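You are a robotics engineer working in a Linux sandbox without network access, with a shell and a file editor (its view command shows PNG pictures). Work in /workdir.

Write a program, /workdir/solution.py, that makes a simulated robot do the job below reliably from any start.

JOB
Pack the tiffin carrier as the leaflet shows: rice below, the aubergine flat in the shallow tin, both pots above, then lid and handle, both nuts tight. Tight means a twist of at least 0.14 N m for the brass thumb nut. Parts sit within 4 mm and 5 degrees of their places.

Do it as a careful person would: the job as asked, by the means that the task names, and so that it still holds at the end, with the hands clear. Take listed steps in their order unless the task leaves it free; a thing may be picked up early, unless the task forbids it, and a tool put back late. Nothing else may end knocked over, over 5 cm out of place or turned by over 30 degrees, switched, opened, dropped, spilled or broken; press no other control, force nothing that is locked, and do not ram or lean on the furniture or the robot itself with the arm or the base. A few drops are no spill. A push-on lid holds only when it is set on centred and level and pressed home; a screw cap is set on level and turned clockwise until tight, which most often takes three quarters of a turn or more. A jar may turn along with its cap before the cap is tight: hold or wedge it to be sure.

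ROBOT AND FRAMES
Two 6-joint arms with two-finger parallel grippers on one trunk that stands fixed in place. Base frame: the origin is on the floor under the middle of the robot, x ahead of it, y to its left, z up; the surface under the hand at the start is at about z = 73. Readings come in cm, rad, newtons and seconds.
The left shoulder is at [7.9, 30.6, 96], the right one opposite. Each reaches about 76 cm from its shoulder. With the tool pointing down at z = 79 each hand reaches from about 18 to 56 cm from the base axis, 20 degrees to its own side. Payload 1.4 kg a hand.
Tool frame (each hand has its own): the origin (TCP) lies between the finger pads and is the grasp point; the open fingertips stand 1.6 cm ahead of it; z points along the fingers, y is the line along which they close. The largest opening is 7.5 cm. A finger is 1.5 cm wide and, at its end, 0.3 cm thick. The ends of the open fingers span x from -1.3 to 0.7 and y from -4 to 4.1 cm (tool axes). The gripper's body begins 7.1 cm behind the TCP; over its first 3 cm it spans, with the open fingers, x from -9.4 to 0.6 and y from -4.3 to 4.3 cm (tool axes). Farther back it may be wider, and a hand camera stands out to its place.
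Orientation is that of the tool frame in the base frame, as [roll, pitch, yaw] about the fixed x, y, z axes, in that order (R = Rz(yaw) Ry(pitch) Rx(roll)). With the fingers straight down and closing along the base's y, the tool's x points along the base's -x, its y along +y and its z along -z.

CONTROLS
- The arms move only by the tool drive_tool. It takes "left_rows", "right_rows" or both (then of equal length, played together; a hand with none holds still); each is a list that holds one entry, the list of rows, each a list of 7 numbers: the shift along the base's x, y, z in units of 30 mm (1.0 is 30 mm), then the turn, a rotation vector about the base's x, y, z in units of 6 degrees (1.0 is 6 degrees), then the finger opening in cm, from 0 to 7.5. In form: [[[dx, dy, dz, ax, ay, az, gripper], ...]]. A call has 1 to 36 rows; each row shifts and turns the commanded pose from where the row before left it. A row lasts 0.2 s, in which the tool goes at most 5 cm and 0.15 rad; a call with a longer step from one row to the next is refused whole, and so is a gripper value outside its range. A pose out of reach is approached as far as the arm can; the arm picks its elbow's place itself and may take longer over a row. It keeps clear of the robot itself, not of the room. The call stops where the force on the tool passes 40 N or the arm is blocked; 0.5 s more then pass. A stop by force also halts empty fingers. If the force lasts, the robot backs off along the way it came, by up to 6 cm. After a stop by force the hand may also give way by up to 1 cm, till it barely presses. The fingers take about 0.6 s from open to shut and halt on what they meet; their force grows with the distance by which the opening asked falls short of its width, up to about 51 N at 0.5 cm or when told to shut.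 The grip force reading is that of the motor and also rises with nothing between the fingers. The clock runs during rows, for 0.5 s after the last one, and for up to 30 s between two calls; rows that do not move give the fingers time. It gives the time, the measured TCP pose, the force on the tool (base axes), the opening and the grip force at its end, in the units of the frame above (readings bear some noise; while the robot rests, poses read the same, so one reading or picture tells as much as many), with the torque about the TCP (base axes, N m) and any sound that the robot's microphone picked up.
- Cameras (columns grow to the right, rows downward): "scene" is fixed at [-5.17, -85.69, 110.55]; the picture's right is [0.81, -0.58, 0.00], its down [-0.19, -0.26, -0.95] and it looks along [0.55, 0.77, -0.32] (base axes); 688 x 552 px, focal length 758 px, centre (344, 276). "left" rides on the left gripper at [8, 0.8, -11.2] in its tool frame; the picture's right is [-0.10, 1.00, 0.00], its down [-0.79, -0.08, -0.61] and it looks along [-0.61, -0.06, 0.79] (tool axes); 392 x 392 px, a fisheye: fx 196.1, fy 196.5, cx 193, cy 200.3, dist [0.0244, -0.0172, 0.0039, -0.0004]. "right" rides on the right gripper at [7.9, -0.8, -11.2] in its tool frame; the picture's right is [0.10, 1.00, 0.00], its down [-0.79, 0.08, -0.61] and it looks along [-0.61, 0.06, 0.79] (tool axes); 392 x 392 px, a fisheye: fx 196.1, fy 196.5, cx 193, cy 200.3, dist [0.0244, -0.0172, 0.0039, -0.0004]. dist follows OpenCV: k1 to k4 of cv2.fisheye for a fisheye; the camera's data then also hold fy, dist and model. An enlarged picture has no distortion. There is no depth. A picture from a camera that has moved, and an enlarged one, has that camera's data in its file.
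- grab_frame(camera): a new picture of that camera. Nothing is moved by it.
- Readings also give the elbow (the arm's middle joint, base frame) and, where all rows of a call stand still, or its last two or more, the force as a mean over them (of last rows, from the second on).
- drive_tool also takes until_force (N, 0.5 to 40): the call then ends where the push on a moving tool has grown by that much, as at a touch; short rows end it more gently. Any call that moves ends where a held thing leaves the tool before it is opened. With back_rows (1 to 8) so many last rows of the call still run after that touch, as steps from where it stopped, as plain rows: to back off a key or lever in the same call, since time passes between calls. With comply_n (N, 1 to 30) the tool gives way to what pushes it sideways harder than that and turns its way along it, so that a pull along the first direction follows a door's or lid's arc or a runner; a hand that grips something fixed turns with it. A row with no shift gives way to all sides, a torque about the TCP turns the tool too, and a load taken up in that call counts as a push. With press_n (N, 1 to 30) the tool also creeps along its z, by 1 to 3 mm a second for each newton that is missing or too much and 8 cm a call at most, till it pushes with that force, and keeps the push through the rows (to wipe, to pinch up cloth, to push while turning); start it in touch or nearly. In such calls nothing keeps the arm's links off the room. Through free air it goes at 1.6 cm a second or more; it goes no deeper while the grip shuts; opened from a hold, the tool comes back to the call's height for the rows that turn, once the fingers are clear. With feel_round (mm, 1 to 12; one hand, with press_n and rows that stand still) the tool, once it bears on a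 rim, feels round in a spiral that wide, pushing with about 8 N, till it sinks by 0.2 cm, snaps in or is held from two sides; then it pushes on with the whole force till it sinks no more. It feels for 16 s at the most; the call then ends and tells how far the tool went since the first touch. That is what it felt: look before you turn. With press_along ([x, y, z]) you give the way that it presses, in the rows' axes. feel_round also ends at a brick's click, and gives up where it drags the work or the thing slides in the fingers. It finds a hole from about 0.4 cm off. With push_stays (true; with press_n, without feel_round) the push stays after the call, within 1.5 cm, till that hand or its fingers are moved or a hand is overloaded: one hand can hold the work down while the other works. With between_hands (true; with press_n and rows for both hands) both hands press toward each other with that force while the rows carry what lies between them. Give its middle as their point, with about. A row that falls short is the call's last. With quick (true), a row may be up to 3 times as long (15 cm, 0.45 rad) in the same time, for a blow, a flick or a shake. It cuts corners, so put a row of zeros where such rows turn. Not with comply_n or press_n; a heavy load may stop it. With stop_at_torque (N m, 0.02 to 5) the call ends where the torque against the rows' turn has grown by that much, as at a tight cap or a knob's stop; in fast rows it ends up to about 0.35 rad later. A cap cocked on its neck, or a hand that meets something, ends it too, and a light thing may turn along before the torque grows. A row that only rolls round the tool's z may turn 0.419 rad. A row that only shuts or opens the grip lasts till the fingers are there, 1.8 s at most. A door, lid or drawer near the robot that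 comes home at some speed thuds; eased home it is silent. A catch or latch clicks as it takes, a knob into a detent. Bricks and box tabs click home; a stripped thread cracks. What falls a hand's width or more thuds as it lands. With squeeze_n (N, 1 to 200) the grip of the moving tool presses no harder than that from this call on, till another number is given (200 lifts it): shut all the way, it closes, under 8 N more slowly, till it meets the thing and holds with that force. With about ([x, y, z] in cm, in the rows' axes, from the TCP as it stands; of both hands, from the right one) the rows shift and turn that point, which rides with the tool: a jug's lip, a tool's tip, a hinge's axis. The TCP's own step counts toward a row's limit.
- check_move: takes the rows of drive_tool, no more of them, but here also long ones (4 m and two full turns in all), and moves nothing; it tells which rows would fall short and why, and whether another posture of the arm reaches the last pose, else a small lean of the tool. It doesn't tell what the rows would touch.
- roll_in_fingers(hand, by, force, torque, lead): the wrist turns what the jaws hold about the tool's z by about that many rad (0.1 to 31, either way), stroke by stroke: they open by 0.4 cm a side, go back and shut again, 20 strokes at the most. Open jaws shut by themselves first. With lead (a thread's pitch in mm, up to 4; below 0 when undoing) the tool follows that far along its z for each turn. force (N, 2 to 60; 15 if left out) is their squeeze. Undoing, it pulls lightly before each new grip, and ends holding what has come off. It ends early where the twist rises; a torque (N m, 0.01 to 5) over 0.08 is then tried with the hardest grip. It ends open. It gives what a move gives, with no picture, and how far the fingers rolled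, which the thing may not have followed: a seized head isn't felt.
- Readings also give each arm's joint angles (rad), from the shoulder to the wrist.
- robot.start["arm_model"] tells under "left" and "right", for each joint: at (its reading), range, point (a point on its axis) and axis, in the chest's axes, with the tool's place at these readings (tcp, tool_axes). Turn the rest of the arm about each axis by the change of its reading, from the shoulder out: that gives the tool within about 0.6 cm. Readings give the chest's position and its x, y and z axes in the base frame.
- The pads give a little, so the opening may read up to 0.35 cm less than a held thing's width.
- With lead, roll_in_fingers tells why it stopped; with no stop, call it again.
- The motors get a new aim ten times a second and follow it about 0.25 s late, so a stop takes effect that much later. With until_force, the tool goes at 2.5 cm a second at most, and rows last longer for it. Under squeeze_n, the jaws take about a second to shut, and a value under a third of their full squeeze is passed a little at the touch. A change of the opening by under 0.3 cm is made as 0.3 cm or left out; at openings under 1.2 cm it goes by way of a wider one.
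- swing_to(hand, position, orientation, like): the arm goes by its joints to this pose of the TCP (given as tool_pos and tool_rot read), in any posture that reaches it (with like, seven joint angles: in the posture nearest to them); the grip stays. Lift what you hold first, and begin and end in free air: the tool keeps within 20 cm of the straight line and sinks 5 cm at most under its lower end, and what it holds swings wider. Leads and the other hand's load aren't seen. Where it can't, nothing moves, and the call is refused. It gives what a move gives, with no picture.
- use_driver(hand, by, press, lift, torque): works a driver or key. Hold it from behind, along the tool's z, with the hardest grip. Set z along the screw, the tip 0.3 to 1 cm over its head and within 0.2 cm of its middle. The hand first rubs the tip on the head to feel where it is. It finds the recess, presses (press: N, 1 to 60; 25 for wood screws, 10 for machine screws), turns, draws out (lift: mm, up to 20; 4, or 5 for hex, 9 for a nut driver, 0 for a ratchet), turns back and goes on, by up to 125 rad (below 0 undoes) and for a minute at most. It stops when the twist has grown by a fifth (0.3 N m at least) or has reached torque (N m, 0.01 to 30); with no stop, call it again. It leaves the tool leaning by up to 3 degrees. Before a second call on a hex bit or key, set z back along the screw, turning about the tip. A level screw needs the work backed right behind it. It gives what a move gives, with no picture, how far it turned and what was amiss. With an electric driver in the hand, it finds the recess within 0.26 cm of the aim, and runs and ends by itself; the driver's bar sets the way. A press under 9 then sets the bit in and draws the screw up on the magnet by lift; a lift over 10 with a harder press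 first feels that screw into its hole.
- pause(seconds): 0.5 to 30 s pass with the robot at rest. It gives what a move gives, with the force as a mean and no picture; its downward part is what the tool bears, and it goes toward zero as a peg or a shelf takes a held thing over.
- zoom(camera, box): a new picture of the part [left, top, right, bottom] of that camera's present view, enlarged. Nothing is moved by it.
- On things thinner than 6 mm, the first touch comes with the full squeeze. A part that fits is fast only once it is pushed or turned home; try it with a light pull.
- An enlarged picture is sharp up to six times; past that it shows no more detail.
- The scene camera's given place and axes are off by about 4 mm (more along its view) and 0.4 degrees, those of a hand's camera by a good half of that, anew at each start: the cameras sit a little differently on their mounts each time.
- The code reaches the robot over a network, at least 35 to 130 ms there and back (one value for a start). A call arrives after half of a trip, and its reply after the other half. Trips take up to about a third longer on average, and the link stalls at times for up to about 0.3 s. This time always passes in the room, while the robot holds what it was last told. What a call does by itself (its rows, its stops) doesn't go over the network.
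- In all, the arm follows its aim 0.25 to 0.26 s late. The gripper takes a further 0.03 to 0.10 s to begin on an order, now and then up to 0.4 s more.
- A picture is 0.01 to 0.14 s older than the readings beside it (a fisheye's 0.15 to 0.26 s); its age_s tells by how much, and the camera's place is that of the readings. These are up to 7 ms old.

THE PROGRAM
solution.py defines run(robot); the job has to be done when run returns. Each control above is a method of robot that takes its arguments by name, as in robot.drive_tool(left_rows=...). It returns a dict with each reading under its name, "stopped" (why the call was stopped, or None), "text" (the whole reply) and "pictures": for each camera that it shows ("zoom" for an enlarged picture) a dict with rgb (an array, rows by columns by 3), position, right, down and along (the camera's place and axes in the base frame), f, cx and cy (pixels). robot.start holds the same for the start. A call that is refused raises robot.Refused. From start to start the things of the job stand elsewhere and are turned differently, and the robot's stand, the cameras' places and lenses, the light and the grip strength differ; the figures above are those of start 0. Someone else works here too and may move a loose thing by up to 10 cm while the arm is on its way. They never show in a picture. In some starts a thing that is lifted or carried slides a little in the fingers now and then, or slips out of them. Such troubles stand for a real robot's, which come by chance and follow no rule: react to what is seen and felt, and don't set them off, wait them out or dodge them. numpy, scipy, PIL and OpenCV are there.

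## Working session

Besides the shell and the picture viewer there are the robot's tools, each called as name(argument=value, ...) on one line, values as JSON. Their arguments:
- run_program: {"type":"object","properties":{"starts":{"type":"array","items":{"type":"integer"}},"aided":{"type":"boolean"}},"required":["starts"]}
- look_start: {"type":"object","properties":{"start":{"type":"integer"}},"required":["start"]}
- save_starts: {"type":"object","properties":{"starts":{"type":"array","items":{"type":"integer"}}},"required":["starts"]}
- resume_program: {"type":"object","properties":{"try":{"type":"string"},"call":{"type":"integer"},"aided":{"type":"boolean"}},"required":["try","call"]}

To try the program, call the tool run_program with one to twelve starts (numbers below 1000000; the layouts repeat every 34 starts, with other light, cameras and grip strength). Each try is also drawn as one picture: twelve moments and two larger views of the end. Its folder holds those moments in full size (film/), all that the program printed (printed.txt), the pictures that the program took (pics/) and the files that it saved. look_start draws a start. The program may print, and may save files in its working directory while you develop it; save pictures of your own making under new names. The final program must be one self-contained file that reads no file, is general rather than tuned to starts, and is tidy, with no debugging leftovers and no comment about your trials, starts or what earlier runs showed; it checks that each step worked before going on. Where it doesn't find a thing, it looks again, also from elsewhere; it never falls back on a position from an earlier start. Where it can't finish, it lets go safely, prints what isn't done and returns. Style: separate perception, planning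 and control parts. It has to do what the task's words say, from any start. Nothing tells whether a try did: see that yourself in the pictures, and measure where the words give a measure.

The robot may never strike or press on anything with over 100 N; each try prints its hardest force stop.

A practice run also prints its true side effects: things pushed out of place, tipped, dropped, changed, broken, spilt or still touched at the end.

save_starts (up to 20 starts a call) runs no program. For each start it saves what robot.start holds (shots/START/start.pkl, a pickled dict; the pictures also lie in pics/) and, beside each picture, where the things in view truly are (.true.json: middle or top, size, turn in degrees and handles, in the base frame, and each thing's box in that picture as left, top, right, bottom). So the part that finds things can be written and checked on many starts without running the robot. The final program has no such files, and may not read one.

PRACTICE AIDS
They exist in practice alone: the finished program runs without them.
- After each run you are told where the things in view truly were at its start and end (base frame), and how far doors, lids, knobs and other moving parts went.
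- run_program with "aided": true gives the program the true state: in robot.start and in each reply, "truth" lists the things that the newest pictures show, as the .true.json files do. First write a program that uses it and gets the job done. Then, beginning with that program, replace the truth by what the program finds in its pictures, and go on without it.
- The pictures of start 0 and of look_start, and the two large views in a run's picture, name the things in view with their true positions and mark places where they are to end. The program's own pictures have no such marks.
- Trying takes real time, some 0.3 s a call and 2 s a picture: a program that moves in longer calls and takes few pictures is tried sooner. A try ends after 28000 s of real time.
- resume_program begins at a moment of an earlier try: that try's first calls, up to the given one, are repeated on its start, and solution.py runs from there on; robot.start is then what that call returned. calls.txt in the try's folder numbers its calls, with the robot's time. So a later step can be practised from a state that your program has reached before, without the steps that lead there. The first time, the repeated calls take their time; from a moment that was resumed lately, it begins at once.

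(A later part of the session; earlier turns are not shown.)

```bash
cd /workdir; cat src/00* 2>/dev/null; cat src/10_geometry.py src/20_shapes.py
```

```text
"""Packs the tiffin carrier as its leaflet shows.

Lengths are in cm, angles in rad, poses are 4 x 4 matrices in the base frame.
The file has five parts: geometry, the shapes of the things, perception,
planning and control; the steps of the job follow at the end.
"""
import itertools
from collections import namedtuple
from functools import cache

import cv2
import numpy as np
from scipy.spatial import ConvexHull
from scipy.spatial.transform import Rotation

cv2.setNumThreads(1)

# =============================================================================
# Geometry
# =============================================================================

DEG = np.pi / 180
EX, EY, EZ = np.eye(3)


def unit(v):
    v = np.asarray(v, float)
    return v / (np.linalg.norm(v, axis=-1, keepdims=True) + 1e-12)


def wrap(angle):
    return (angle + np.pi) % (2 * np.pi) - np.pi


def skew(v):
    return np.array([[0, -v[2], v[1]], [v[2], 0, -v[0]], [-v[1], v[0], 0.0]])


def rot(vector):
    return cv2.Rodrigues(np.asarray(vector, float))[0]


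def rotvec(matrix):
    return Rotation.from_matrix(matrix).as_rotvec()


def pose(position=(0, 0, 0), rotation=None):
    result = np.eye(4)
    result[:3, 3] = position
    if rotation is not None:
        result[:3, :3] = rotation
    return result


def upright(x, y, z, yaw=0.0):
    return pose((x, y, z), rot(EZ * yaw))


def inverse(frame):
    return pose(-frame[:3, 3] @ frame[:3, :3], frame[:3, :3].T)


def carry(frame, points):
    """Takes points given in a frame into that frame's parent."""
    return np.asarray(points, float) @ frame[:3, :3].T + frame[:3, 3]


def twist(vector):
    """The pose for six numbers: a shift, then a rotation vector."""
    return pose(vector[:3], rot(vector[3:]))


def untwist(frame):
    return np.r_[frame[:3, 3], rotvec(frame[:3, :3])]


def adjoint(frame):
    """Takes a small twist given in a frame into that frame's parent."""
    result = np.zeros((6, 6))
    result[:3, :3] = result[3:, 3:] = frame[:3, :3]
    result[:3, 3:] = skew(frame[:3, 3]) @ frame[:3, :3]
    return result


def raised(frame, height):
    """One pose or many, lifted by one height or many."""
    return frame + np.multiply.outer(height, pose(EZ) - np.eye(4))


def turned(yaw):
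    return upright(0, 0, 0, yaw)


def yaw_of(frame):
    return np.arctan2(frame[1, 0], frame[0, 0])


def tilt_of(frame):
    return np.arccos(np.clip(frame[2, 2], -1, 1))


def tipping(axis):
    """The shortest rotation that takes z to an axis."""
    axis = unit(axis)
    return rot(unit(np.cross(EZ, axis) + 1e-9 * EX) * np.arccos(np.clip(axis[2], -1, 1)))


def levelled(frame):
    return pose(frame[:3, 3], tipping(frame[:3, 2]).T @ frame[:3, :3])


def gap(first, second):
    """Distance and angle between two poses."""
    return (np.linalg.norm(second[:3, 3] - first[:3, 3]),
            np.linalg.norm(rotvec(second[:3, :3] @ first[:3, :3].T)))


def apart(first, second):
    """The level distance between two poses, or many."""
    return np.linalg.norm((second - first)[..., :2, 3], axis=-1)


def between(first, second, share):
    turn = rotvec(second[:3, :3] @ first[:3, :3].T)
    return pose(first[:3, 3] + share * (second[:3, 3] - first[:3, 3]),
                rot(share * turn) @ first[:3, :3])


def ring(radius, height, count):
    angle = np.linspace(0, 2 * np.pi, count, endpoint=False)
    return np.c_[radius * np.cos(angle), radius * np.sin(angle), np.full(count, height)]


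class Tube:
    """A cylinder, with or without a bore, along the z axis of its own frame.

    `edges` names what a picture shows of it: T and B are the outer edges at
    the top and the bottom, t and b those of the bore, S the two flanks.
    """

    def __init__(self, radius, bottom, top, edges='', bore=0.0, frame=None):
        self.radius, self.bottom, self.top = radius, bottom, top
        self.edges, self.bore = edges, bore
        self.frame = np.eye(4) if frame is None else frame
        self.inverse = inverse(self.frame)

    def moved(self, frame):
        return Tube(self.radius, self.bottom, self.top, self.edges, self.bore, frame @ self.frame)

    def outline(self, eye):
        """Curves seen from a point, each as (points, tangents)."""
        curves = []
        for letter in self.edges.replace('S', ''):
            radius = self.radius if letter.isupper() else self.bore
            height = self.top if letter in 'Tt' else self.bottom
            points = ring(radius, height, int(28 * radius ** 0.6))
            curves.append((points, np.cross(EZ, points) / radius))
        eye = carry(self.inverse, eye)
        reach = np.hypot(eye[0], eye[1])
        if 'S' in self.edges and reach > 1.2 * self.radius:
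            count = max(3, int(4 * (self.top - self.bottom) ** 0.7))
            heights = self.bottom + (np.arange(count) + 0.5) / count * (self.top - self.bottom)
            for sign in (1, -1):
                angle = np.arctan2(eye[1], eye[0]) + sign * np.arccos(self.radius / reach)
                flank = self.radius * np.array([np.cos(angle), np.sin(angle), 0])
                curves.append((flank + np.outer(heights, EZ), np.tile(EZ, (count, 1))))
        return [(carry(self.frame, p), t @ self.frame[:3, :3].T) for p, t in curves]

    def hides(self, eye, points, margin):
        """Which lines of sight pass through the tube, grown by a margin."""
        start = carry(self.inverse, points)
        ray = carry(self.inverse, eye) - start + 1e-9
        ends = (np.array([[self.bottom - margin], [self.top + margin]]) - start[:, 2]) / ray[:, 2]
        a = (ray[:, :2] ** 2).sum(1)
        b = (ray[:, :2] * start[:, :2]).sum(1)
        c = (start[:, :2] ** 2).sum(1)
        root = np.sqrt(np.maximum(b * b - a * (c - (self.radius + margin) ** 2), 0))
        enter = np.maximum(np.maximum(ends.min(0), (-b - root) / a), 0)
        leave = np.minimum(np.minimum(ends.max(0), (-b + root) / a), 1)
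        widest = np.maximum((a * enter + 2 * b) * enter, (a * leave + 2 * b) * leave) + c
        return (enter < leave) & (widest > max(self.bore - margin, 0) ** 2)

    def skin(self):
        heights = np.linspace(self.bottom, self.top, 2 + int((self.top - self.bottom) / 2))
        return carry(self.frame, np.vstack([ring(self.radius, z, 3 + int(4 * self.radius)) for z in heights]))

    def distance(self, points):
        points = carry(self.inverse, points)
        radius = np.hypot(points[..., 0], points[..., 1])
        across = np.maximum(radius - self.radius, self.bore - radius if self.bore else -np.inf)
        along = np.maximum(points[..., 2] - self.top, self.bottom - points[..., 2])
        return np.hypot(across.clip(0), along.clip(0)) + np.maximum(across, along).clip(max=0)


class Hull:
    """A convex solid; `edges` holds the ends of each edge that a picture shows."""

    def __init__(self, corners, edges=()):
        self.corners = np.array(corners, float)
        self.planes = np.unique(ConvexHull(self.corners).equations.round(6), axis=0)
        self.edges = np.array(edges, float).reshape(-1, 2, 3)

    def moved(self, frame):
        return Hull(carry(frame, self.corners), carry(frame, self.edges))

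    def outline(self, eye):
        curves = []
        for start, end in self.edges:
            count = max(3, int(4 * np.linalg.norm(end - start) ** 0.7))
            points = start + np.outer((np.arange(count) + 0.5) / count, end - start)
            curves.append((points, np.tile(unit(end - start), (count, 1))))
        return curves

    def hides(self, eye, points, margin):
        outside = points @ self.planes[:, :3].T + self.planes[:, 3] - margin
        slope = (eye - points) @ self.planes[:, :3].T + 1e-9
        crossing = -outside / slope
        enter = np.where(slope < 0, crossing, 0).max(1).clip(0)
        leave = np.where(slope > 0, crossing, 1).min(1).clip(max=1)
        return enter < leave

    def skin(self):
        ends = np.array(list(itertools.combinations(self.corners, 2)))
        return np.linspace(ends[:, 0], ends[:, 1], 2 + int(np.ptp(self.corners, axis=0).max() / 3)).reshape(-1, 3)

    def distance(self, points):
        return (points @ self.planes[:, :3].T + self.planes[:, 3]).max(-1)


def box(xs, ys, zs, border=()):
    return Hull(list(itertools.product(xs, ys, zs)), list(zip(border[:-1], border[1:])))


# =============================================================================
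# Shapes: each stands on the origin of its own frame, with its axis along z
# =============================================================================

TABLE_Z = 73.0
BOARD_HALF, BOARD_HEIGHT = np.array([19.0, 39.0]), 1.2
BOARD_Z = TABLE_Z + BOARD_HEIGHT
ROD_X, ROD_HEIGHT, PLATE_HEIGHT = 7.4, 17.2, 0.4
TIN_RADIUS, TIN_BORE, TIN_FLOOR = 6.25, 6.0, 0.3
EAR_TOP, EAR_BOTTOM = 0.43, 1.43  # below a tin's rim
LID_PLUG, BAR_PLATE = 0.5, 0.3
ENDS = (1, -1)


class Shape:
    """The solids of a thing, and the points of its level face that show its paint.

    It looks the same after each of `symmetry` equal turns; 0 means any turn.
    """

    def __init__(self, solids, radius, height, paint=None, face=(), symmetry=2, roughness=0.015):
        self.solids, self.radius, self.height = solids, radius, height
        self.paint, self.face = paint, np.reshape(face, (-1, 3))
        self.symmetry, self.roughness = symmetry, roughness
        self.middle = EZ * height / 2
        self.extent = np.hypot(radius, height / 2)

    def distance(self, points):
        return np.min([solid.distance(points) for solid in self.solids], axis=0)

    def hides(self, eye, points, margin):
        return np.any([solid.hides(eye, points, margin) for solid in self.solids], axis=0)

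    def outline(self, eye):
        """Points, their tangents and the number of the curve that each lies on."""
        curves = [curve for solid in self.solids for curve in solid.outline(eye)]
        points, tangents = (np.vstack(part) for part in zip(*curves))
        return points, tangents, np.repeat(np.arange(len(curves)), [len(c[0]) for c in curves])

    def skin(self):
        """Points all over the surface."""
        return np.vstack([solid.skin() for solid in self.solids])

    def spread(self, across, up, tilt, turn):
        """The covariance of a pose that is unsure by so many cm and degrees."""
        return spread_of(across, up, tilt, turn if self.symmetry else 0.01)

    def joined(self, other, frame):
        """This shape with another one fixed to it."""
        covers = np.ptp(other.face, axis=0)[:2].min() > TIN_RADIUS
        return Shape(self.solids + [solid.moved(frame) for solid in other.solids], self.radius,
                     max(self.height, frame[2, 3] + other.height), 'any',
                     carry(frame, other.face) if covers else self.face)


def spread_of(across, up, tilt, turn):
    return np.diag(np.square([across, across, up, tilt * DEG, tilt * DEG, turn * DEG]))


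def at_rod(end, height=0.0):
    return pose((end * ROD_X, 0, height))


def disc(radius, height):
    return np.vstack([ring(radius, height, 20), ring(0.6 * radius, height, 10)])


def strip(xs, ys, height):
    return np.array([(x, y, height) for x in xs for y in ys])


def slab(half, bottom, top):
    rim = [(x * half[0], y * half[1], top) for x, y in ((1, 1), (1, -1), (-1, -1), (-1, 1), (1, 1))]
    return box((-half[0], half[0]), (-half[1], half[1]), (bottom, top), rim)


def flat_shape(half, height, paint):
    spots = np.linspace(-0.85, 0.85, 8)
    return Shape([slab(half, 0, height)], np.hypot(*half), height, paint,
                 strip(half[0] * spots, half[1] * spots, height), roughness=0.05)


def rod_solids(end):
    return [Tube(0.3, PLATE_HEIGHT, 14.8, 'S', frame=at_rod(end)),
            Tube(0.3, 14.8, ROD_HEIGHT - 0.12, 'ST', frame=at_rod(end)),
            Tube(0.2, ROD_HEIGHT - 0.12, ROD_HEIGHT, 'T', frame=at_rod(end))]


def frame_shape():
    solids = [Tube(6.6, 0, PLATE_HEIGHT, 'T')]
    for end in ENDS:
        tab = [(end * x, y, PLATE_HEIGHT) for x, y in ((6.6, 1.2), (8.6, 1.2), (8.6, -1.2), (6.6, -1.2))]
        solids += [box((end * 6.3, end * 8.6), (-1.2, 1.2), (0, PLATE_HEIGHT + 0.04), tab),
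                   *rod_solids(end)]
    return Shape(solids, 8.7, ROD_HEIGHT, 'steel', disc(6.1, PLATE_HEIGHT))


def tin_shape(height, paint='empty', filled=TIN_FLOOR):
    solids = [Tube(TIN_RADIUS, 0, height - 0.03, 'Tt', TIN_BORE), Tube(5.96, 0, filled, 'T')]
    ear = (height - EAR_BOTTOM, height - EAR_TOP)
    for end in ENDS:
        solids += [Tube(0.95, *ear, 'Tt', 0.405, at_rod(end)),
                   box((end * 6.2, end * 6.7), (-0.5, 0.5), (ear[0], ear[1] + 0.05))]
    return Shape(solids, 8.4, height, paint, disc(5.6, height))


def pot_shape(paint):
    return Shape([Tube(2.8, 0, 3.37, 'TtBS', 2.62), Tube(2.6, 0, 2.0)], 2.8, 3.4,
                 paint, disc(2.25, 3.4), symmetry=0)


def bar_shape():
    across = pose(EZ * 4.2, rot(EY * np.pi / 2))
    solids = [slab((8.6, 1.2), 0, BAR_PLATE), Tube(0.75, -1.85, 1.85, 'STB', frame=across),
              Tube(0.3, -2.9, 2.9, frame=across)]
    for end in ENDS:
        solids += [Tube(0.45, BAR_PLATE - 0.01, BAR_PLATE, 'T', frame=at_rod(end)),
                   Tube(0.3, BAR_PLATE, 4.0, frame=pose(EX * end * 2.9))]
    return Shape(solids, 8.7, 4.95, 'steel',
                 strip((-8.2, -6.4, -4.6, 4.6, 6.4, 8.2), (-0.7, 0.7), BAR_PLATE))


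# A finger's cross-sections in the tool's frame: z, least x, greatest x, thickness.
FINGER = [(1.57, -0.65, 0.4, 0.22), (0.0, -1.9, 0.5, 0.48), (-1.4, -2.85, 0.55, 0.72),
          (-3.3, -4.0, 0.6, 1.52), (-4.8, -9.4, 0.6, 2.2), (-6.5, -9.4, 0.6, 2.5)]


@cache
def hand_shape(opening):
    """The gripper in the tool's frame."""
    solids = [box((-9.4, 0.6), (-4.5, 4.5), (-8.4, -6.5)), Tube(3.2, -27, -8.4, frame=pose(-4.4 * EX)),
              box((6.7, 10.0), (-2.2, 2.2), (-13.7, -12.0))]
    for end, pair in itertools.product(ENDS, zip(FINGER[:-1], FINGER[1:])):
        near, far = ([(x, end * (opening / 2 + y), z) for x, y in
                      ((back, 0), (back, 0.6 * thick), (front, thick), (front, 0))]
                     for z, back, front, thick in pair)
        edges = [(near[0], far[0]), (near[2], far[2])] if far[0][2] > -4 else []
        if pair[0] is FINGER[0]:
            edges.append((near[3], near[2]))
        solids.append(Hull(near + far, edges))
    shape = Shape(solids, 11.0, 30.0)
    shape.middle = -12 * EZ
    return shape


# The robot's own stand in the base frame; the table, leaflet and shelf in the board's frame.
STAND = Shape([box((-20, 16), (-44, 44), (80, 86.5))], 200.0, 100.0)
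FURNITURE = Shape([box((-40, 80), (-90, 90), (-20, 0)), box((22, 50), (-21, 21), (0, 27)),
                   box((-40, 80), (-90, -57), (0, 90))], 200.0, 100.0)
BOARD = flat_shape(BOARD_HALF, BOARD_HEIGHT, 'board')
PLATTER = flat_shape((11.75, 3.7), 0.6, 'china')
FRAME = frame_shape()
RICE_TIN, SHALLOW_TIN, DEEP_TIN = tin_shape(4.8, 'rice', 3.05), tin_shape(3.0), tin_shape(4.8)
ROUND = Shape([Tube(2.38, 0, 1.7, 'TBS')], 2.45, 1.7, 'aubergine', disc(1.9, 1.7), 0, 0.06)
DAL_POT, CHUTNEY_POT = pot_shape('dal'), pot_shape('chutney')
LID = Shape([Tube(6.35, LID_PLUG, 0.72, 'T'), Tube(5.9, 0, LID_PLUG), Tube(0.75, 0.72, 1.55),
             Tube(1.3, 1.55, 2.43, 'TS'), Tube(0.6, 2.43, 2.7)], 6.35, 2.7,
            'steel', disc(5.9, 0.75), symmetry=0)
BAR = bar_shape()
NUT = Shape([Tube(1.25, 0.5, 1.48, 'TBS'), Tube(1.1, 1.48, 1.6, 't', 0.33), Tube(0.65, 0, 0.5, 'BS')],
            1.3, 1.6, 'brass', disc(1.0, 1.6), 0, 0.035)


# The leaflet's steps: each part with its place in the frame.
SHALLOW_Z = PLATE_HEIGHT + RICE_TIN.height
DEEP_Z = SHALLOW_Z + SHALLOW_TIN.height
LID_Z = DEEP_Z + DEEP_TIN.height - LID_PLUG
BAR_Z = LID_Z + LID.height
LEAFLET = [
    ('rice tin', RICE_TIN, pose(EZ * PLATE_HEIGHT)),
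    ('shallow tin', SHALLOW_TIN, pose(EZ * SHALLOW_Z)),
    *(('aubergine round', ROUND, pose((y, x, z))) for x, y, z in ring(3.15, SHALLOW_Z + TIN_FLOOR, 3)),
    ('deep tin', DEEP_TIN, pose(EZ * DEEP_Z)),
    ('dal pot', DAL_POT, pose((-2.96, 0, DEEP_Z + TIN_FLOOR))),
    ('chutney pot', CHUTNEY_POT, pose((2.96, 0, DEEP_Z + TIN_FLOOR))),
    ('lid', LID, pose(EZ * LID_Z)),
    ('handle', BAR, pose(EZ * BAR_Z)),
    *(('nut', NUT, at_rod(end, BAR_Z + BAR_PLATE)) for end in ENDS),
]
PACKED = FRAME.joined(Shape([Tube(6.4, 0, BAR_Z)], 6.4, BAR_Z, face=disc(6, BAR_Z)), np.eye(4))
# For the parts that go over the rods, the height at which their holes begin.
HOLES = {BAR: 0.0, NUT: 0.0, **{tin: tin.height - EAR_BOTTOM for tin in (RICE_TIN, SHALLOW_TIN, DEEP_TIN)}}
```

```bash
cd /workdir; cat src/30_fit.py src/32_estimate.py
```

```text
# =============================================================================
# Perception: pictures, and fitting a shape's outline to them
# =============================================================================

FAINT_EDGE, CLEAR_EDGE = 0.014, 0.05  # change of tone per pixel
COLOURED = ('aubergine', 'dal', 'chutney', 'brass')
BOARD_COLOUR = np.array([0.83, 1.0, 0.79])
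STEPS = [twist(1e-4 * axis) for axis in np.eye(6)]


def ramp(value, zero, one):
    return np.clip((value - zero) / (one - zero), 0, 1)


def kept(method):
    """Makes a view work out a layer only once."""
    def recall(view, paint):
        if (method, paint) not in view.layers:
            view.layers[method, paint] = method(view, paint)
        return view.layers[method, paint]
    return recall


class View:
    """One picture with its lens. Pixel centres lie at whole numbers."""

    BINS = 8

    def __init__(self, picture, gains=1.0):
        self.rgb = np.ascontiguousarray(picture['rgb'])
        self.size = np.array(self.rgb.shape[1::-1])
        self.focal = np.array([picture['f'], picture.get('fy', picture['f'])])
        self.centre = np.array([picture['cx'], picture['cy']]) - 0.5
        self.lens = np.r_[picture['dist'][::-1], 1] if picture.get('model') == 'fisheye' else None
        axes = np.c_[picture['right'], picture['down'], picture['along']]
        self.reading = pose(picture['position'], rot(rotvec(axes)))
        self.smooth = cv2.GaussianBlur((self.rgb * gains).astype(np.float32), (0, 0), 0.9)
        self.layers = {}

    def project(self, points):
        """Pixels of points in the camera's frame, and which are in the picture."""
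        across = np.hypot(points[..., 0], points[..., 1]) + 1e-9
        if self.lens is None:
            ahead = points[..., 2] > 0.1 * across
            scale = 1 / np.where(ahead, points[..., 2], 1)
        else:
            angle = np.minimum(np.arctan2(across, points[..., 2]), 1.5)
            ahead = angle < 1.03
            scale = angle * np.polyval(self.lens, angle * angle) / across
        pixels = points[..., :2] * scale[..., None] * self.focal + self.centre
        return pixels, ahead & ((pixels > 2) & (pixels < self.size - 3)).all(-1)

    def rays(self, pixels):
        flat = (np.asarray(pixels, float) - self.centre) / self.focal
        if self.lens is None:
            return unit(np.concatenate([flat, np.ones_like(flat[..., :1])], -1))
        angle = radius = np.linalg.norm(flat, axis=-1, keepdims=True)
        for _ in range(4):
            angle = radius / np.polyval(self.lens, angle * angle)
        return np.concatenate([unit(flat) * np.sin(angle), np.cos(angle)], -1)

    @kept
    def paint(self, name):
        """How much each pixel looks like a material, from 0 to 1."""
        red, green, blue = np.moveaxis(np.log(self.smooth + 4), -1, 0)
        warm, gold = red - green, green - blue
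        if name == 'green':
            return ramp(0.5 * gold.clip(max=0.35) - warm, 0.04, 0.2) * ramp(green, 3.0, 3.5)
        if name == 'board':
            return self.filled(self.paint('green'))
        if name == 'aubergine':
            return ramp(warm + gold, 1.0, 1.7) * ramp(gold, 0.45, 0.8)
        if name == 'dal':
            return ramp(gold, 0.65, 1.1) * ramp(warm, 0.6, 0.42)
        if name == 'chutney':
            return ramp(warm, 0.45, 0.9) * ramp(gold, 1.0, 0.7)
        if name == 'brass':
            return ramp(gold, 0.6, 0.9)
        grey = ramp(np.hypot(2 * (warm - 0.07), gold - 0.08), 0.4, 0.22)
        if name == 'china':
            return grey * ramp(green, 4.5, 4.9)
        if name == 'empty':
            return grey - self.paint('rice')
        if name == 'rice':
            light = self.smooth[..., 1]
            grain = abs(cv2.GaussianBlur(light, (0, 0), 1.2) - cv2.GaussianBlur(light, (0, 0), 3))
            grain = cv2.medianBlur((20 * grain).clip(0, 255).astype(np.uint8), 21) / np.float32(20)
            return grey * ramp(green, 4.3, 4.7) * ramp(grain, 0.5, 1.0)
        return grey if name == 'steel' else np.ones_like(grey)

    def filled(self, layer):
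        """A layer whose largest patch is made convex, so that what lies on it leaves no edges."""
        solid = (layer > 0.6).astype(np.uint8)
        contours = cv2.findContours(solid, cv2.RETR_EXTERNAL, cv2.CHAIN_APPROX_NONE)[0]
        if not contours:
            return layer
        rays = self.rays(max(contours, key=cv2.contourArea)[:, 0])
        flat = (rays[:, :2] / rays[:, 2:].clip(0.05)).astype(np.float32)
        hull = rays[cv2.convexHull(flat, returnPoints=False)[:, 0]]
        border = np.linspace(hull, np.roll(hull, -1, 0), 16, axis=1).reshape(-1, 3)
        patch = cv2.fillPoly(0 * layer, [self.project(border)[0].round().astype(np.int32)], 1)
        return np.maximum(layer, cv2.erode(patch, np.ones((5, 5), np.uint8)))

    @kept
    def tones(self, paint):
        """Layers whose changes mark edges. As logarithms, they keep their contrast in shade."""
        return blend(np.log(self.smooth + 12), paint, paint and self.paint(paint))

    def profiles(self, paint, lines):
        """The tones along lines of pixels, each against the mean of its line."""
        colours = sample(self.smooth, lines) + 12
        return blend(colours / colours.mean(1, keepdims=True), paint,
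                     paint and sample(self.paint(paint), lines))

    @kept
    def edge_distances(self, paint):
        """For each direction, how far every pixel is from an edge that faces that way."""
        strength, facing = gradients(self.tones(paint))
        edges = cv2.Canny((1e4 * strength * np.cos(facing)).astype(np.int16),
                          (1e4 * strength * np.sin(facing)).astype(np.int16),
                          1e4 * FAINT_EDGE, 2e4 * FAINT_EDGE, L2gradient=True) > 0
        layers = [edges & (np.cos(2 * (facing - k * np.pi / self.BINS)) > 0.75)
                  for k in range(self.BINS)]
        return np.array([cv2.distanceTransform((~layer).astype(np.uint8), cv2.DIST_L2, 3)
                         for layer in layers]).clip(0, 999).astype(np.float16)


def blend(colours, name, paint):
    """The layers in which the edges of a thing of some paint show best."""
    red, green, blue = np.moveaxis(colours, -1, 0)
    light = (red + green + blue) / 3
    if name is None:
        return np.dstack([light, 2 * (red - green), green - blue])
    return np.dstack([0.7 * light * (name in COLOURED), 1.5 * paint])


def gradients(layers):
    """Strength and direction of the change in a picture of several layers."""
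    dx = cv2.Sobel(layers, cv2.CV_32F, 1, 0, scale=1 / 8)
    dy = cv2.Sobel(layers, cv2.CV_32F, 0, 1, scale=1 / 8)
    cosine, sine = (dx * dx - dy * dy).sum(-1), (2 * dx * dy).sum(-1)
    return np.hypot(cosine, sine) ** 0.5, np.arctan2(sine, cosine) / 2


def sample(layers, pixels):
    pixels = pixels.astype(np.float32)
    return cv2.remap(layers, pixels[..., 0], pixels[..., 1], cv2.INTER_LINEAR,
                     borderMode=cv2.BORDER_REPLICATE)


class Trace:
    """The part of a shape's outline and face that a picture shows."""

    def __init__(self, view, shape, placed, screens):
        self.view, self.placed, self.paint = view, placed, shape.paint
        self.layer = shape.paint if shape.paint in (*COLOURED, 'board') else None
        eye = inverse(placed)[:3, 3]
        points, tangents, curves = shape.outline(eye)
        points = np.vstack([points, shape.face])
        pixels, seen = view.project(carry(placed, points))
        facing = ~shape.hides(eye, points, -0.03)
        seen &= facing
        for screen, frame, margin in screens:
            local = inverse(frame) @ placed
            seen[seen] = ~screen.hides(carry(local, eye), carry(local, points[seen]), margin)
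        self.share, self.face = seen.sum() / max(facing.sum(), 1), shape.face[seen[len(curves):]]
        seen = np.flatnonzero(seen[:len(curves)])
        self.points, self.pixels, self.curves = points[seen], pixels[seen], curves[seen]
        self.along = unit(self.shift(self.points + 0.01 * tangents[seen]))
        self.normals = np.c_[-self.along[:, 1], self.along[:, 0]]
        # Pixels moved per unit of the shape's own twist.
        self.motion = np.stack([self.shift(carry(step, self.points)) / 1e-4 for step in STEPS], -1)

    def shift(self, points):
        return self.view.project(carry(self.placed, points))[0] - self.pixels

    def cells(self, points, twists):
        moved = points + twists[:, None, :3] + np.cross(twists[:, None, 3:], points)
        pixels, shown = self.view.project(carry(self.placed, moved))
        pixels = np.where(shown[..., None], pixels + 0.5, 0).astype(int)
        return pixels[..., 1], pixels[..., 0], shown

    def nearness(self, twists, tolerance, stride=1):
        """For each twist, the share of the outline that comes near an edge."""
        rows, columns, shown = self.cells(self.points[::stride], twists)
        facing = np.arctan2(self.normals[::stride, 1], self.normals[::stride, 0])
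        bins = np.round(facing / np.pi * View.BINS).astype(int) % View.BINS
        away = self.view.edge_distances(self.layer)[bins, rows, columns].astype(float)
        return np.where(shown, 1 / (1 + (away / tolerance) ** 3), 0.25).mean(1)

    def painted(self, twists):
        """For each twist, the share of the face that shows its paint."""
        if not len(self.face):
            return np.ones(len(twists))
        rows, columns, shown = self.cells(self.face, twists)
        return np.where(shown, self.view.paint(self.paint)[rows, columns], 0.5).mean(1)

    def offsets(self, span):
        """Pixels from each outline point to its edge, and how clear that edge is."""
        steps = np.arange(-span - 1, span + 1.1, 0.5)
        line = self.pixels[:, None] + steps[:, None] * self.normals[:, None]
        lines = np.hstack([line + side * self.along[:, None] for side in (-0.7, 0.7)])
        one, other = np.hsplit(self.view.profiles(self.layer, lines), 2)
        tones = (one + other) / 2
        change = np.linalg.norm(tones[:, 2:] - tones[:, :-2], axis=-1)
        before, peak, after = change[:, :-2], change[:, 1:-1], change[:, 2:]
        slant = np.linalg.norm(one - other, axis=-1)[:, 2:-2] / 1.4
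        place = steps[2:-2] + 0.25 * (after - before) / np.maximum(2 * peak - before - after, 1e-9)
        found = (peak >= before) & (peak > after) & (peak > FAINT_EDGE) & (slant < 0.7 * peak)
        merit = found * np.minimum(peak, 3 * CLEAR_EDGE) ** 0.5 * np.exp(-(steps[2:-2] / span) ** 2)
        best = np.arange(len(merit)), merit.argmax(1)
        return (np.where(found[best], place[best], 0),
                found[best] * np.minimum(peak[best] / CLEAR_EDGE, 1) ** 0.5)


class Fit:
    """A shape's pose in the frame of a camera, from one picture.

    `guess` and `spread` are the expected pose and the covariance of its twist.
    `screens` lists (shape, pose, margin) of what may stand in the way.
    """

    def __init__(self, view, shape, guess, spread, screens=()):
        self.view, self.shape, self.screens = view, shape, screens
        self.guess, self.spread = guess, spread + 1e-9 * np.eye(6)
        self.stiffness = np.linalg.inv(self.spread)
        self.pose = guess
        self.quality = self.painted = self.share = self.surprise = 0
        self.information, self.pull = np.zeros((6, 6)), np.zeros(6)
        if self.search():
            self.refine()

    @property
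    def merit(self):
        return self.quality + 0.5 * self.painted - 0.003 * self.surprise

    @property
    def good(self):
        """Enough to confirm a thing where it was expected."""
        return (self.quality > 0.42 and self.surprise < 60
                and (self.painted > 0.5 or self.shape.paint not in COLOURED))

    @property
    def convincing(self):
        """Enough to name a thing that was not expected."""
        return self.good and self.painted > 0.6 and self.merit > 0.98

    def trace(self):
        trace = Trace(self.view, self.shape, self.pose, self.screens)
        return trace if len(trace.points) > 8 else None

    def search(self):
        """Sifts random poses from coarse to fine; tells whether the shape is in view."""
        random = np.random.default_rng(0)
        root = np.linalg.cholesky(self.spread)
        elite, tolerance = np.zeros((1, 6)), np.inf
        for stage in range(7):
            trace = self.trace()
            if not trace:
                return False
            motion = trace.motion.reshape(-1, 6) @ root
            sizes, directions = np.linalg.eigh(2 * motion.T @ motion / len(motion))
            sizes = np.sqrt(sizes.clip(1e-9))
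            if sizes[-1] < 1:
                break
            width = np.minimum(1.2 if stage == 0 else 0.7, tolerance / sizes)
            tolerance = max(1.5, min(tolerance / 1.7, sizes[-1] / 4))
            count = 900 if stage == 0 and sizes[-1] > 6 else 250
            twists = np.vstack([elite, elite[random.integers(len(elite), size=count)]
                                + (random.normal(size=(count, 6)) * width) @ (root @ directions).T])
            strain = twists + untwist(inverse(self.guess) @ self.pose)
            score = (trace.nearness(twists, tolerance, 1 + len(trace.points) // 130)
                     + 0.5 * trace.painted(twists) - 0.003 * ((strain @ self.stiffness) * strain).sum(1))
            poses = [self.pose @ twist(twists[k]) for k in np.argsort(-score)[:10]]
            self.pose = poses[0]
            elite = np.array([untwist(inverse(self.pose) @ other) for other in poses])
            if tolerance == 1.5 and stage:
                break
        return True

    def refine(self):
        """Robust least squares on the distances from the outline to the edges."""
        for span in (5, 3.5, 2.5, 2.5):
            trace = self.trace()
            if not trace:
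                return
            slope = np.einsum('ni,nij->nj', trace.normals, trace.motion)
            offset, trust = trace.offsets(span)
            member = (trace.curves == np.unique(trace.curves)[:, None]).astype(float)
            strain = untwist(inverse(self.guess) @ self.pose)
            noise = np.hypot(0.7, self.shape.roughness * np.linalg.norm(slope[:, :3], axis=1))
            rows = np.c_[slope, offset] / noise[:, None]
            step = np.zeros(6)
            for _ in range(4):
                miss = rows[:, 6] - rows[:, :6] @ step
                weight = trust / (1 + (miss * 2.5 / span) ** 2)
                # Blur and chamfers shift a whole curve, so each curve may have a bias.
                sums = member @ (rows * weight[:, None])
                normal = rows.T @ (rows * weight[:, None]) - sums.T @ (sums / (member @ weight + 3)[:, None])
                step = np.linalg.solve(normal[:6, :6] + self.stiffness,
                                       normal[:6, 6] - self.stiffness @ strain)
            self.pose = self.pose @ twist(step)
        self.quality = np.mean(trust * np.exp(-0.5 * (miss / 1.2) ** 2))
        self.painted, self.share = trace.painted(step[None])[0], trace.share
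        self.surprise = (strain + step) @ self.stiffness @ (strain + step)
        self.information, self.pull = normal[:6, :6], normal[:6, 6] - normal[:6, :6] @ step


# =============================================================================
# Perception: one Kalman filter for the arms' errors and the things' places
# =============================================================================

class Hand:
    """Where a hand truly is: its reading, put right by errors of the shoulder and joints.

    A joint's error has a fixed offset, a sag under the arm's weight, a part
    that drifts with the posture and some play.
    """

    DRIFT = np.array([0.1, 0.12, 0.15, 0.25, 0.25, 0.25]) * DEG
    SIZES = np.r_[1.0, 0.5, 0.5, np.repeat([0.6, 2.2, 2.2, 1.2, 1.2], 3) * DEG, DRIFT, DRIFT / 2]

    def __init__(self, side, linkage, slot):
        self.side, self.linkage, self.slot = side, linkage, slot
        self.errors = np.zeros(len(self.SIZES))
        self.reading = self.pose = self.sensitivity = self.opening = self.mount = None

    @property
    def shape(self):
        return hand_shape(round(self.opening, 2))

    def shoulder_error(self):
        return pose(self.linkage.base) @ twist(self.errors[:6]) @ pose(-self.linkage.base)

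    def room(self, wanted):
        """For one true pose or many, the least angle that any joint has left."""
        angles = self.linkage.solve(inverse(self.shoulder_error()) @ wanted)[0] - self.errors[6:12]
        return np.minimum(angles - self.linkage.limits[:, 0], self.linkage.limits[:, 1] - angles).min(-1)

    def corrected(self, reading):
        """The true pose for a reading, and how it moves with each error."""
        _, axes, points = self.linkage.solve(reading)
        lever = (axes * np.cross(carry(reading, (-4, 0, -12)) - points, -EZ)).sum(1) / 30
        mix = np.hstack([np.eye(6), np.diag(lever), np.eye(6), np.eye(6)])
        result = self.shoulder_error()
        for axis, point, error in zip(axes, points, mix @ self.errors[6:]):
            turn = rot(axis * error)
            result = result @ pose(point - turn @ point, turn)
        return result @ reading, np.c_[adjoint(pose(self.linkage.base)),
                                       np.c_[np.cross(points, axes), axes].T @ mix]

    def refresh(self):
        self.pose, self.sensitivity = self.corrected(self.reading)

    def reading_for(self, wanted):
        reading = wanted
        for _ in range(3):
            reading = reading @ inverse(self.corrected(reading)[0]) @ wanted
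        return reading


class Body:
    """A thing or a camera; `local` is its pose in the frame of what carries it."""

    def __init__(self, name, shape, slot):
        self.name, self.shape, self.slot = name, shape, slot
        self.local, self.parent, self.known = np.eye(4), None, False

    @property
    def pose(self):
        return self.local if self.parent is None else self.parent.pose @ self.local

    @property
    def centre(self):
        return carry(self.pose, self.shape.middle)


class Estimate:
    """All that is believed about hands, cameras and things, with its covariance."""

    def __init__(self):
        self.hands, self.bodies = [], []
        self.covariance = np.zeros((0, 0))
        self.board, self.platter = self.add('board', BOARD), self.add('platter', PLATTER)

    @property
    def things(self):
        return [body for body in self.bodies if body.shape and body.known]

    @property
    def missing(self):
        return [body for body in self.bodies if not body.known]

    def load(self, hand):
        """The thing that a hand carries, if any."""
        return next((body for body in self.things if body.parent is hand), None)

    def extend(self, spread):
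        old = len(self.covariance)
        self.covariance = np.pad(self.covariance, (0, len(spread)))
        self.covariance[old:, old:] = spread
        return slice(old, old + len(spread))

    def add_hand(self, side, linkage):
        self.hands.append(Hand(side, linkage, self.extend(np.diag(Hand.SIZES ** 2))))
        return self.hands[-1]

    def add(self, name, shape=None):
        self.bodies.append(Body(name, shape, self.extend(np.zeros((6, 6)))))
        return self.bodies[-1]

    def sensitivity(self, item):
        """How an item's pose in the base frame moves with each unknown."""
        result = np.zeros((6, len(self.covariance)))
        while isinstance(item, Body):
            result[:, item.slot] = adjoint(item.pose)
            item = item.parent
        if item is not None:
            result[:, item.slot] = item.sensitivity
        return result

    def relation(self, item, other):
        return adjoint(inverse(item.pose)) @ (self.sensitivity(item) - self.sensitivity(other))

    def spread(self, item, other=None):
        """The covariance of an item's pose as seen from another."""
        relation = self.relation(item, other)
        return relation @ self.covariance @ relation.T

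    def hand_moved(self, hand, reading, jolt=0.0):
        """Takes a new reading; what was known of drift and play fades with the way gone."""
        if hand.reading is not None:
            way = abs(hand.linkage.solve(reading)[0] - hand.linkage.solve(hand.reading)[0])
            way = way + 0.5 * way.max() + jolt
            keep = np.r_[np.ones(18), np.exp(-way / 1.5), np.exp(-way / 0.02)]
            hand.errors *= keep
            self.covariance[hand.slot] *= keep[:, None]
            self.covariance[:, hand.slot] *= keep
            self.covariance[hand.slot, hand.slot] += np.diag((1 - keep ** 2) * Hand.SIZES ** 2)
        hand.reading = reading
        hand.refresh()

    def loosen(self, body, spread):
        """A body may have moved by about this much."""
        self.covariance[body.slot, body.slot] += spread

    def put(self, body, local, spread, parent=None):
        """Forgets where a body was."""
        body.local, body.parent, body.known = local, parent, True
        self.covariance[body.slot] = self.covariance[:, body.slot] = 0
        self.loosen(body, spread)

    def hand_over(self, body, parent):
        """A body is carried by another parent from now on."""
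        change = np.eye(len(self.covariance))
        change[body.slot] = self.relation(body, parent)
        self.covariance = change @ self.covariance @ change.T
        body.local, body.parent = inverse(parent.pose) @ body.pose if parent else body.pose, parent

    def merge(self, body, whole):
        """A body has become a part of another."""
        whole.shape = whole.shape.joined(body.shape, inverse(whole.pose) @ body.pose)
        self.bodies.remove(body)

    def correct(self, step):
        for hand in self.hands:
            hand.errors += step[hand.slot]
            hand.refresh()
        for body in self.bodies:
            body.local = body.local @ twist(step[body.slot])

    def absorb(self, camera, item, fit):
        """Takes in a fit of a thing or a hand to a camera's picture."""
        sizes, directions = np.linalg.eigh(fit.information)
        sizes, directions = np.sqrt(sizes[sizes > 1e-3]), directions[:, sizes > 1e-3].T
        root = sizes[:, None] * directions
        noise = np.eye(len(root)) + root @ spread_of(0.015, 0.015, 0.05, 0.05) @ root.T
        rows = root @ self.relation(item, camera)
        shared = self.covariance @ rows.T
        gain = shared @ np.linalg.inv(rows @ shared + noise)
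        total = np.zeros(len(gain))
        for _ in range(2):
            offset = untwist(inverse(item.pose) @ camera.pose @ fit.pose)
            step = gain @ (root @ offset + directions @ fit.pull / sizes + rows @ total) - total
            self.correct(step)
            total += step
        self.covariance -= gain @ shared.T
        self.covariance = (self.covariance + self.covariance.T) / 2

    def floor(self, points):
        """The height of the table, board or platter under some points."""
        heights = np.full(len(points), TABLE_Z)
        for body in (self.board, self.platter):
            if body.known:
                local = carry(inverse(body.pose), points) * (1, 1, 0) + body.shape.middle
                heights[body.shape.distance(local) < 0] = body.pose[2, 3] + body.shape.height
        return heights

    def screens(self, camera, shape, place, item=None):
        """What may hide parts of a shape at some place from a camera."""
        into = inverse(camera.pose)
        target = carry(into @ place, shape.middle)
        found = [(STAND, into, 0.5)]
        for other in self.hands + self.things:
            frame = into @ other.pose
            middle = carry(frame, other.shape.middle)
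            nearest = target * np.clip(middle @ target / (target @ target), 0, 1)
            if other not in (item, self.board) and \
                    np.linalg.norm(middle - nearest) < other.shape.extent + shape.extent:
                found.append((other.shape, frame, 0.1 if isinstance(other, Hand) else -0.03))
        return found
```

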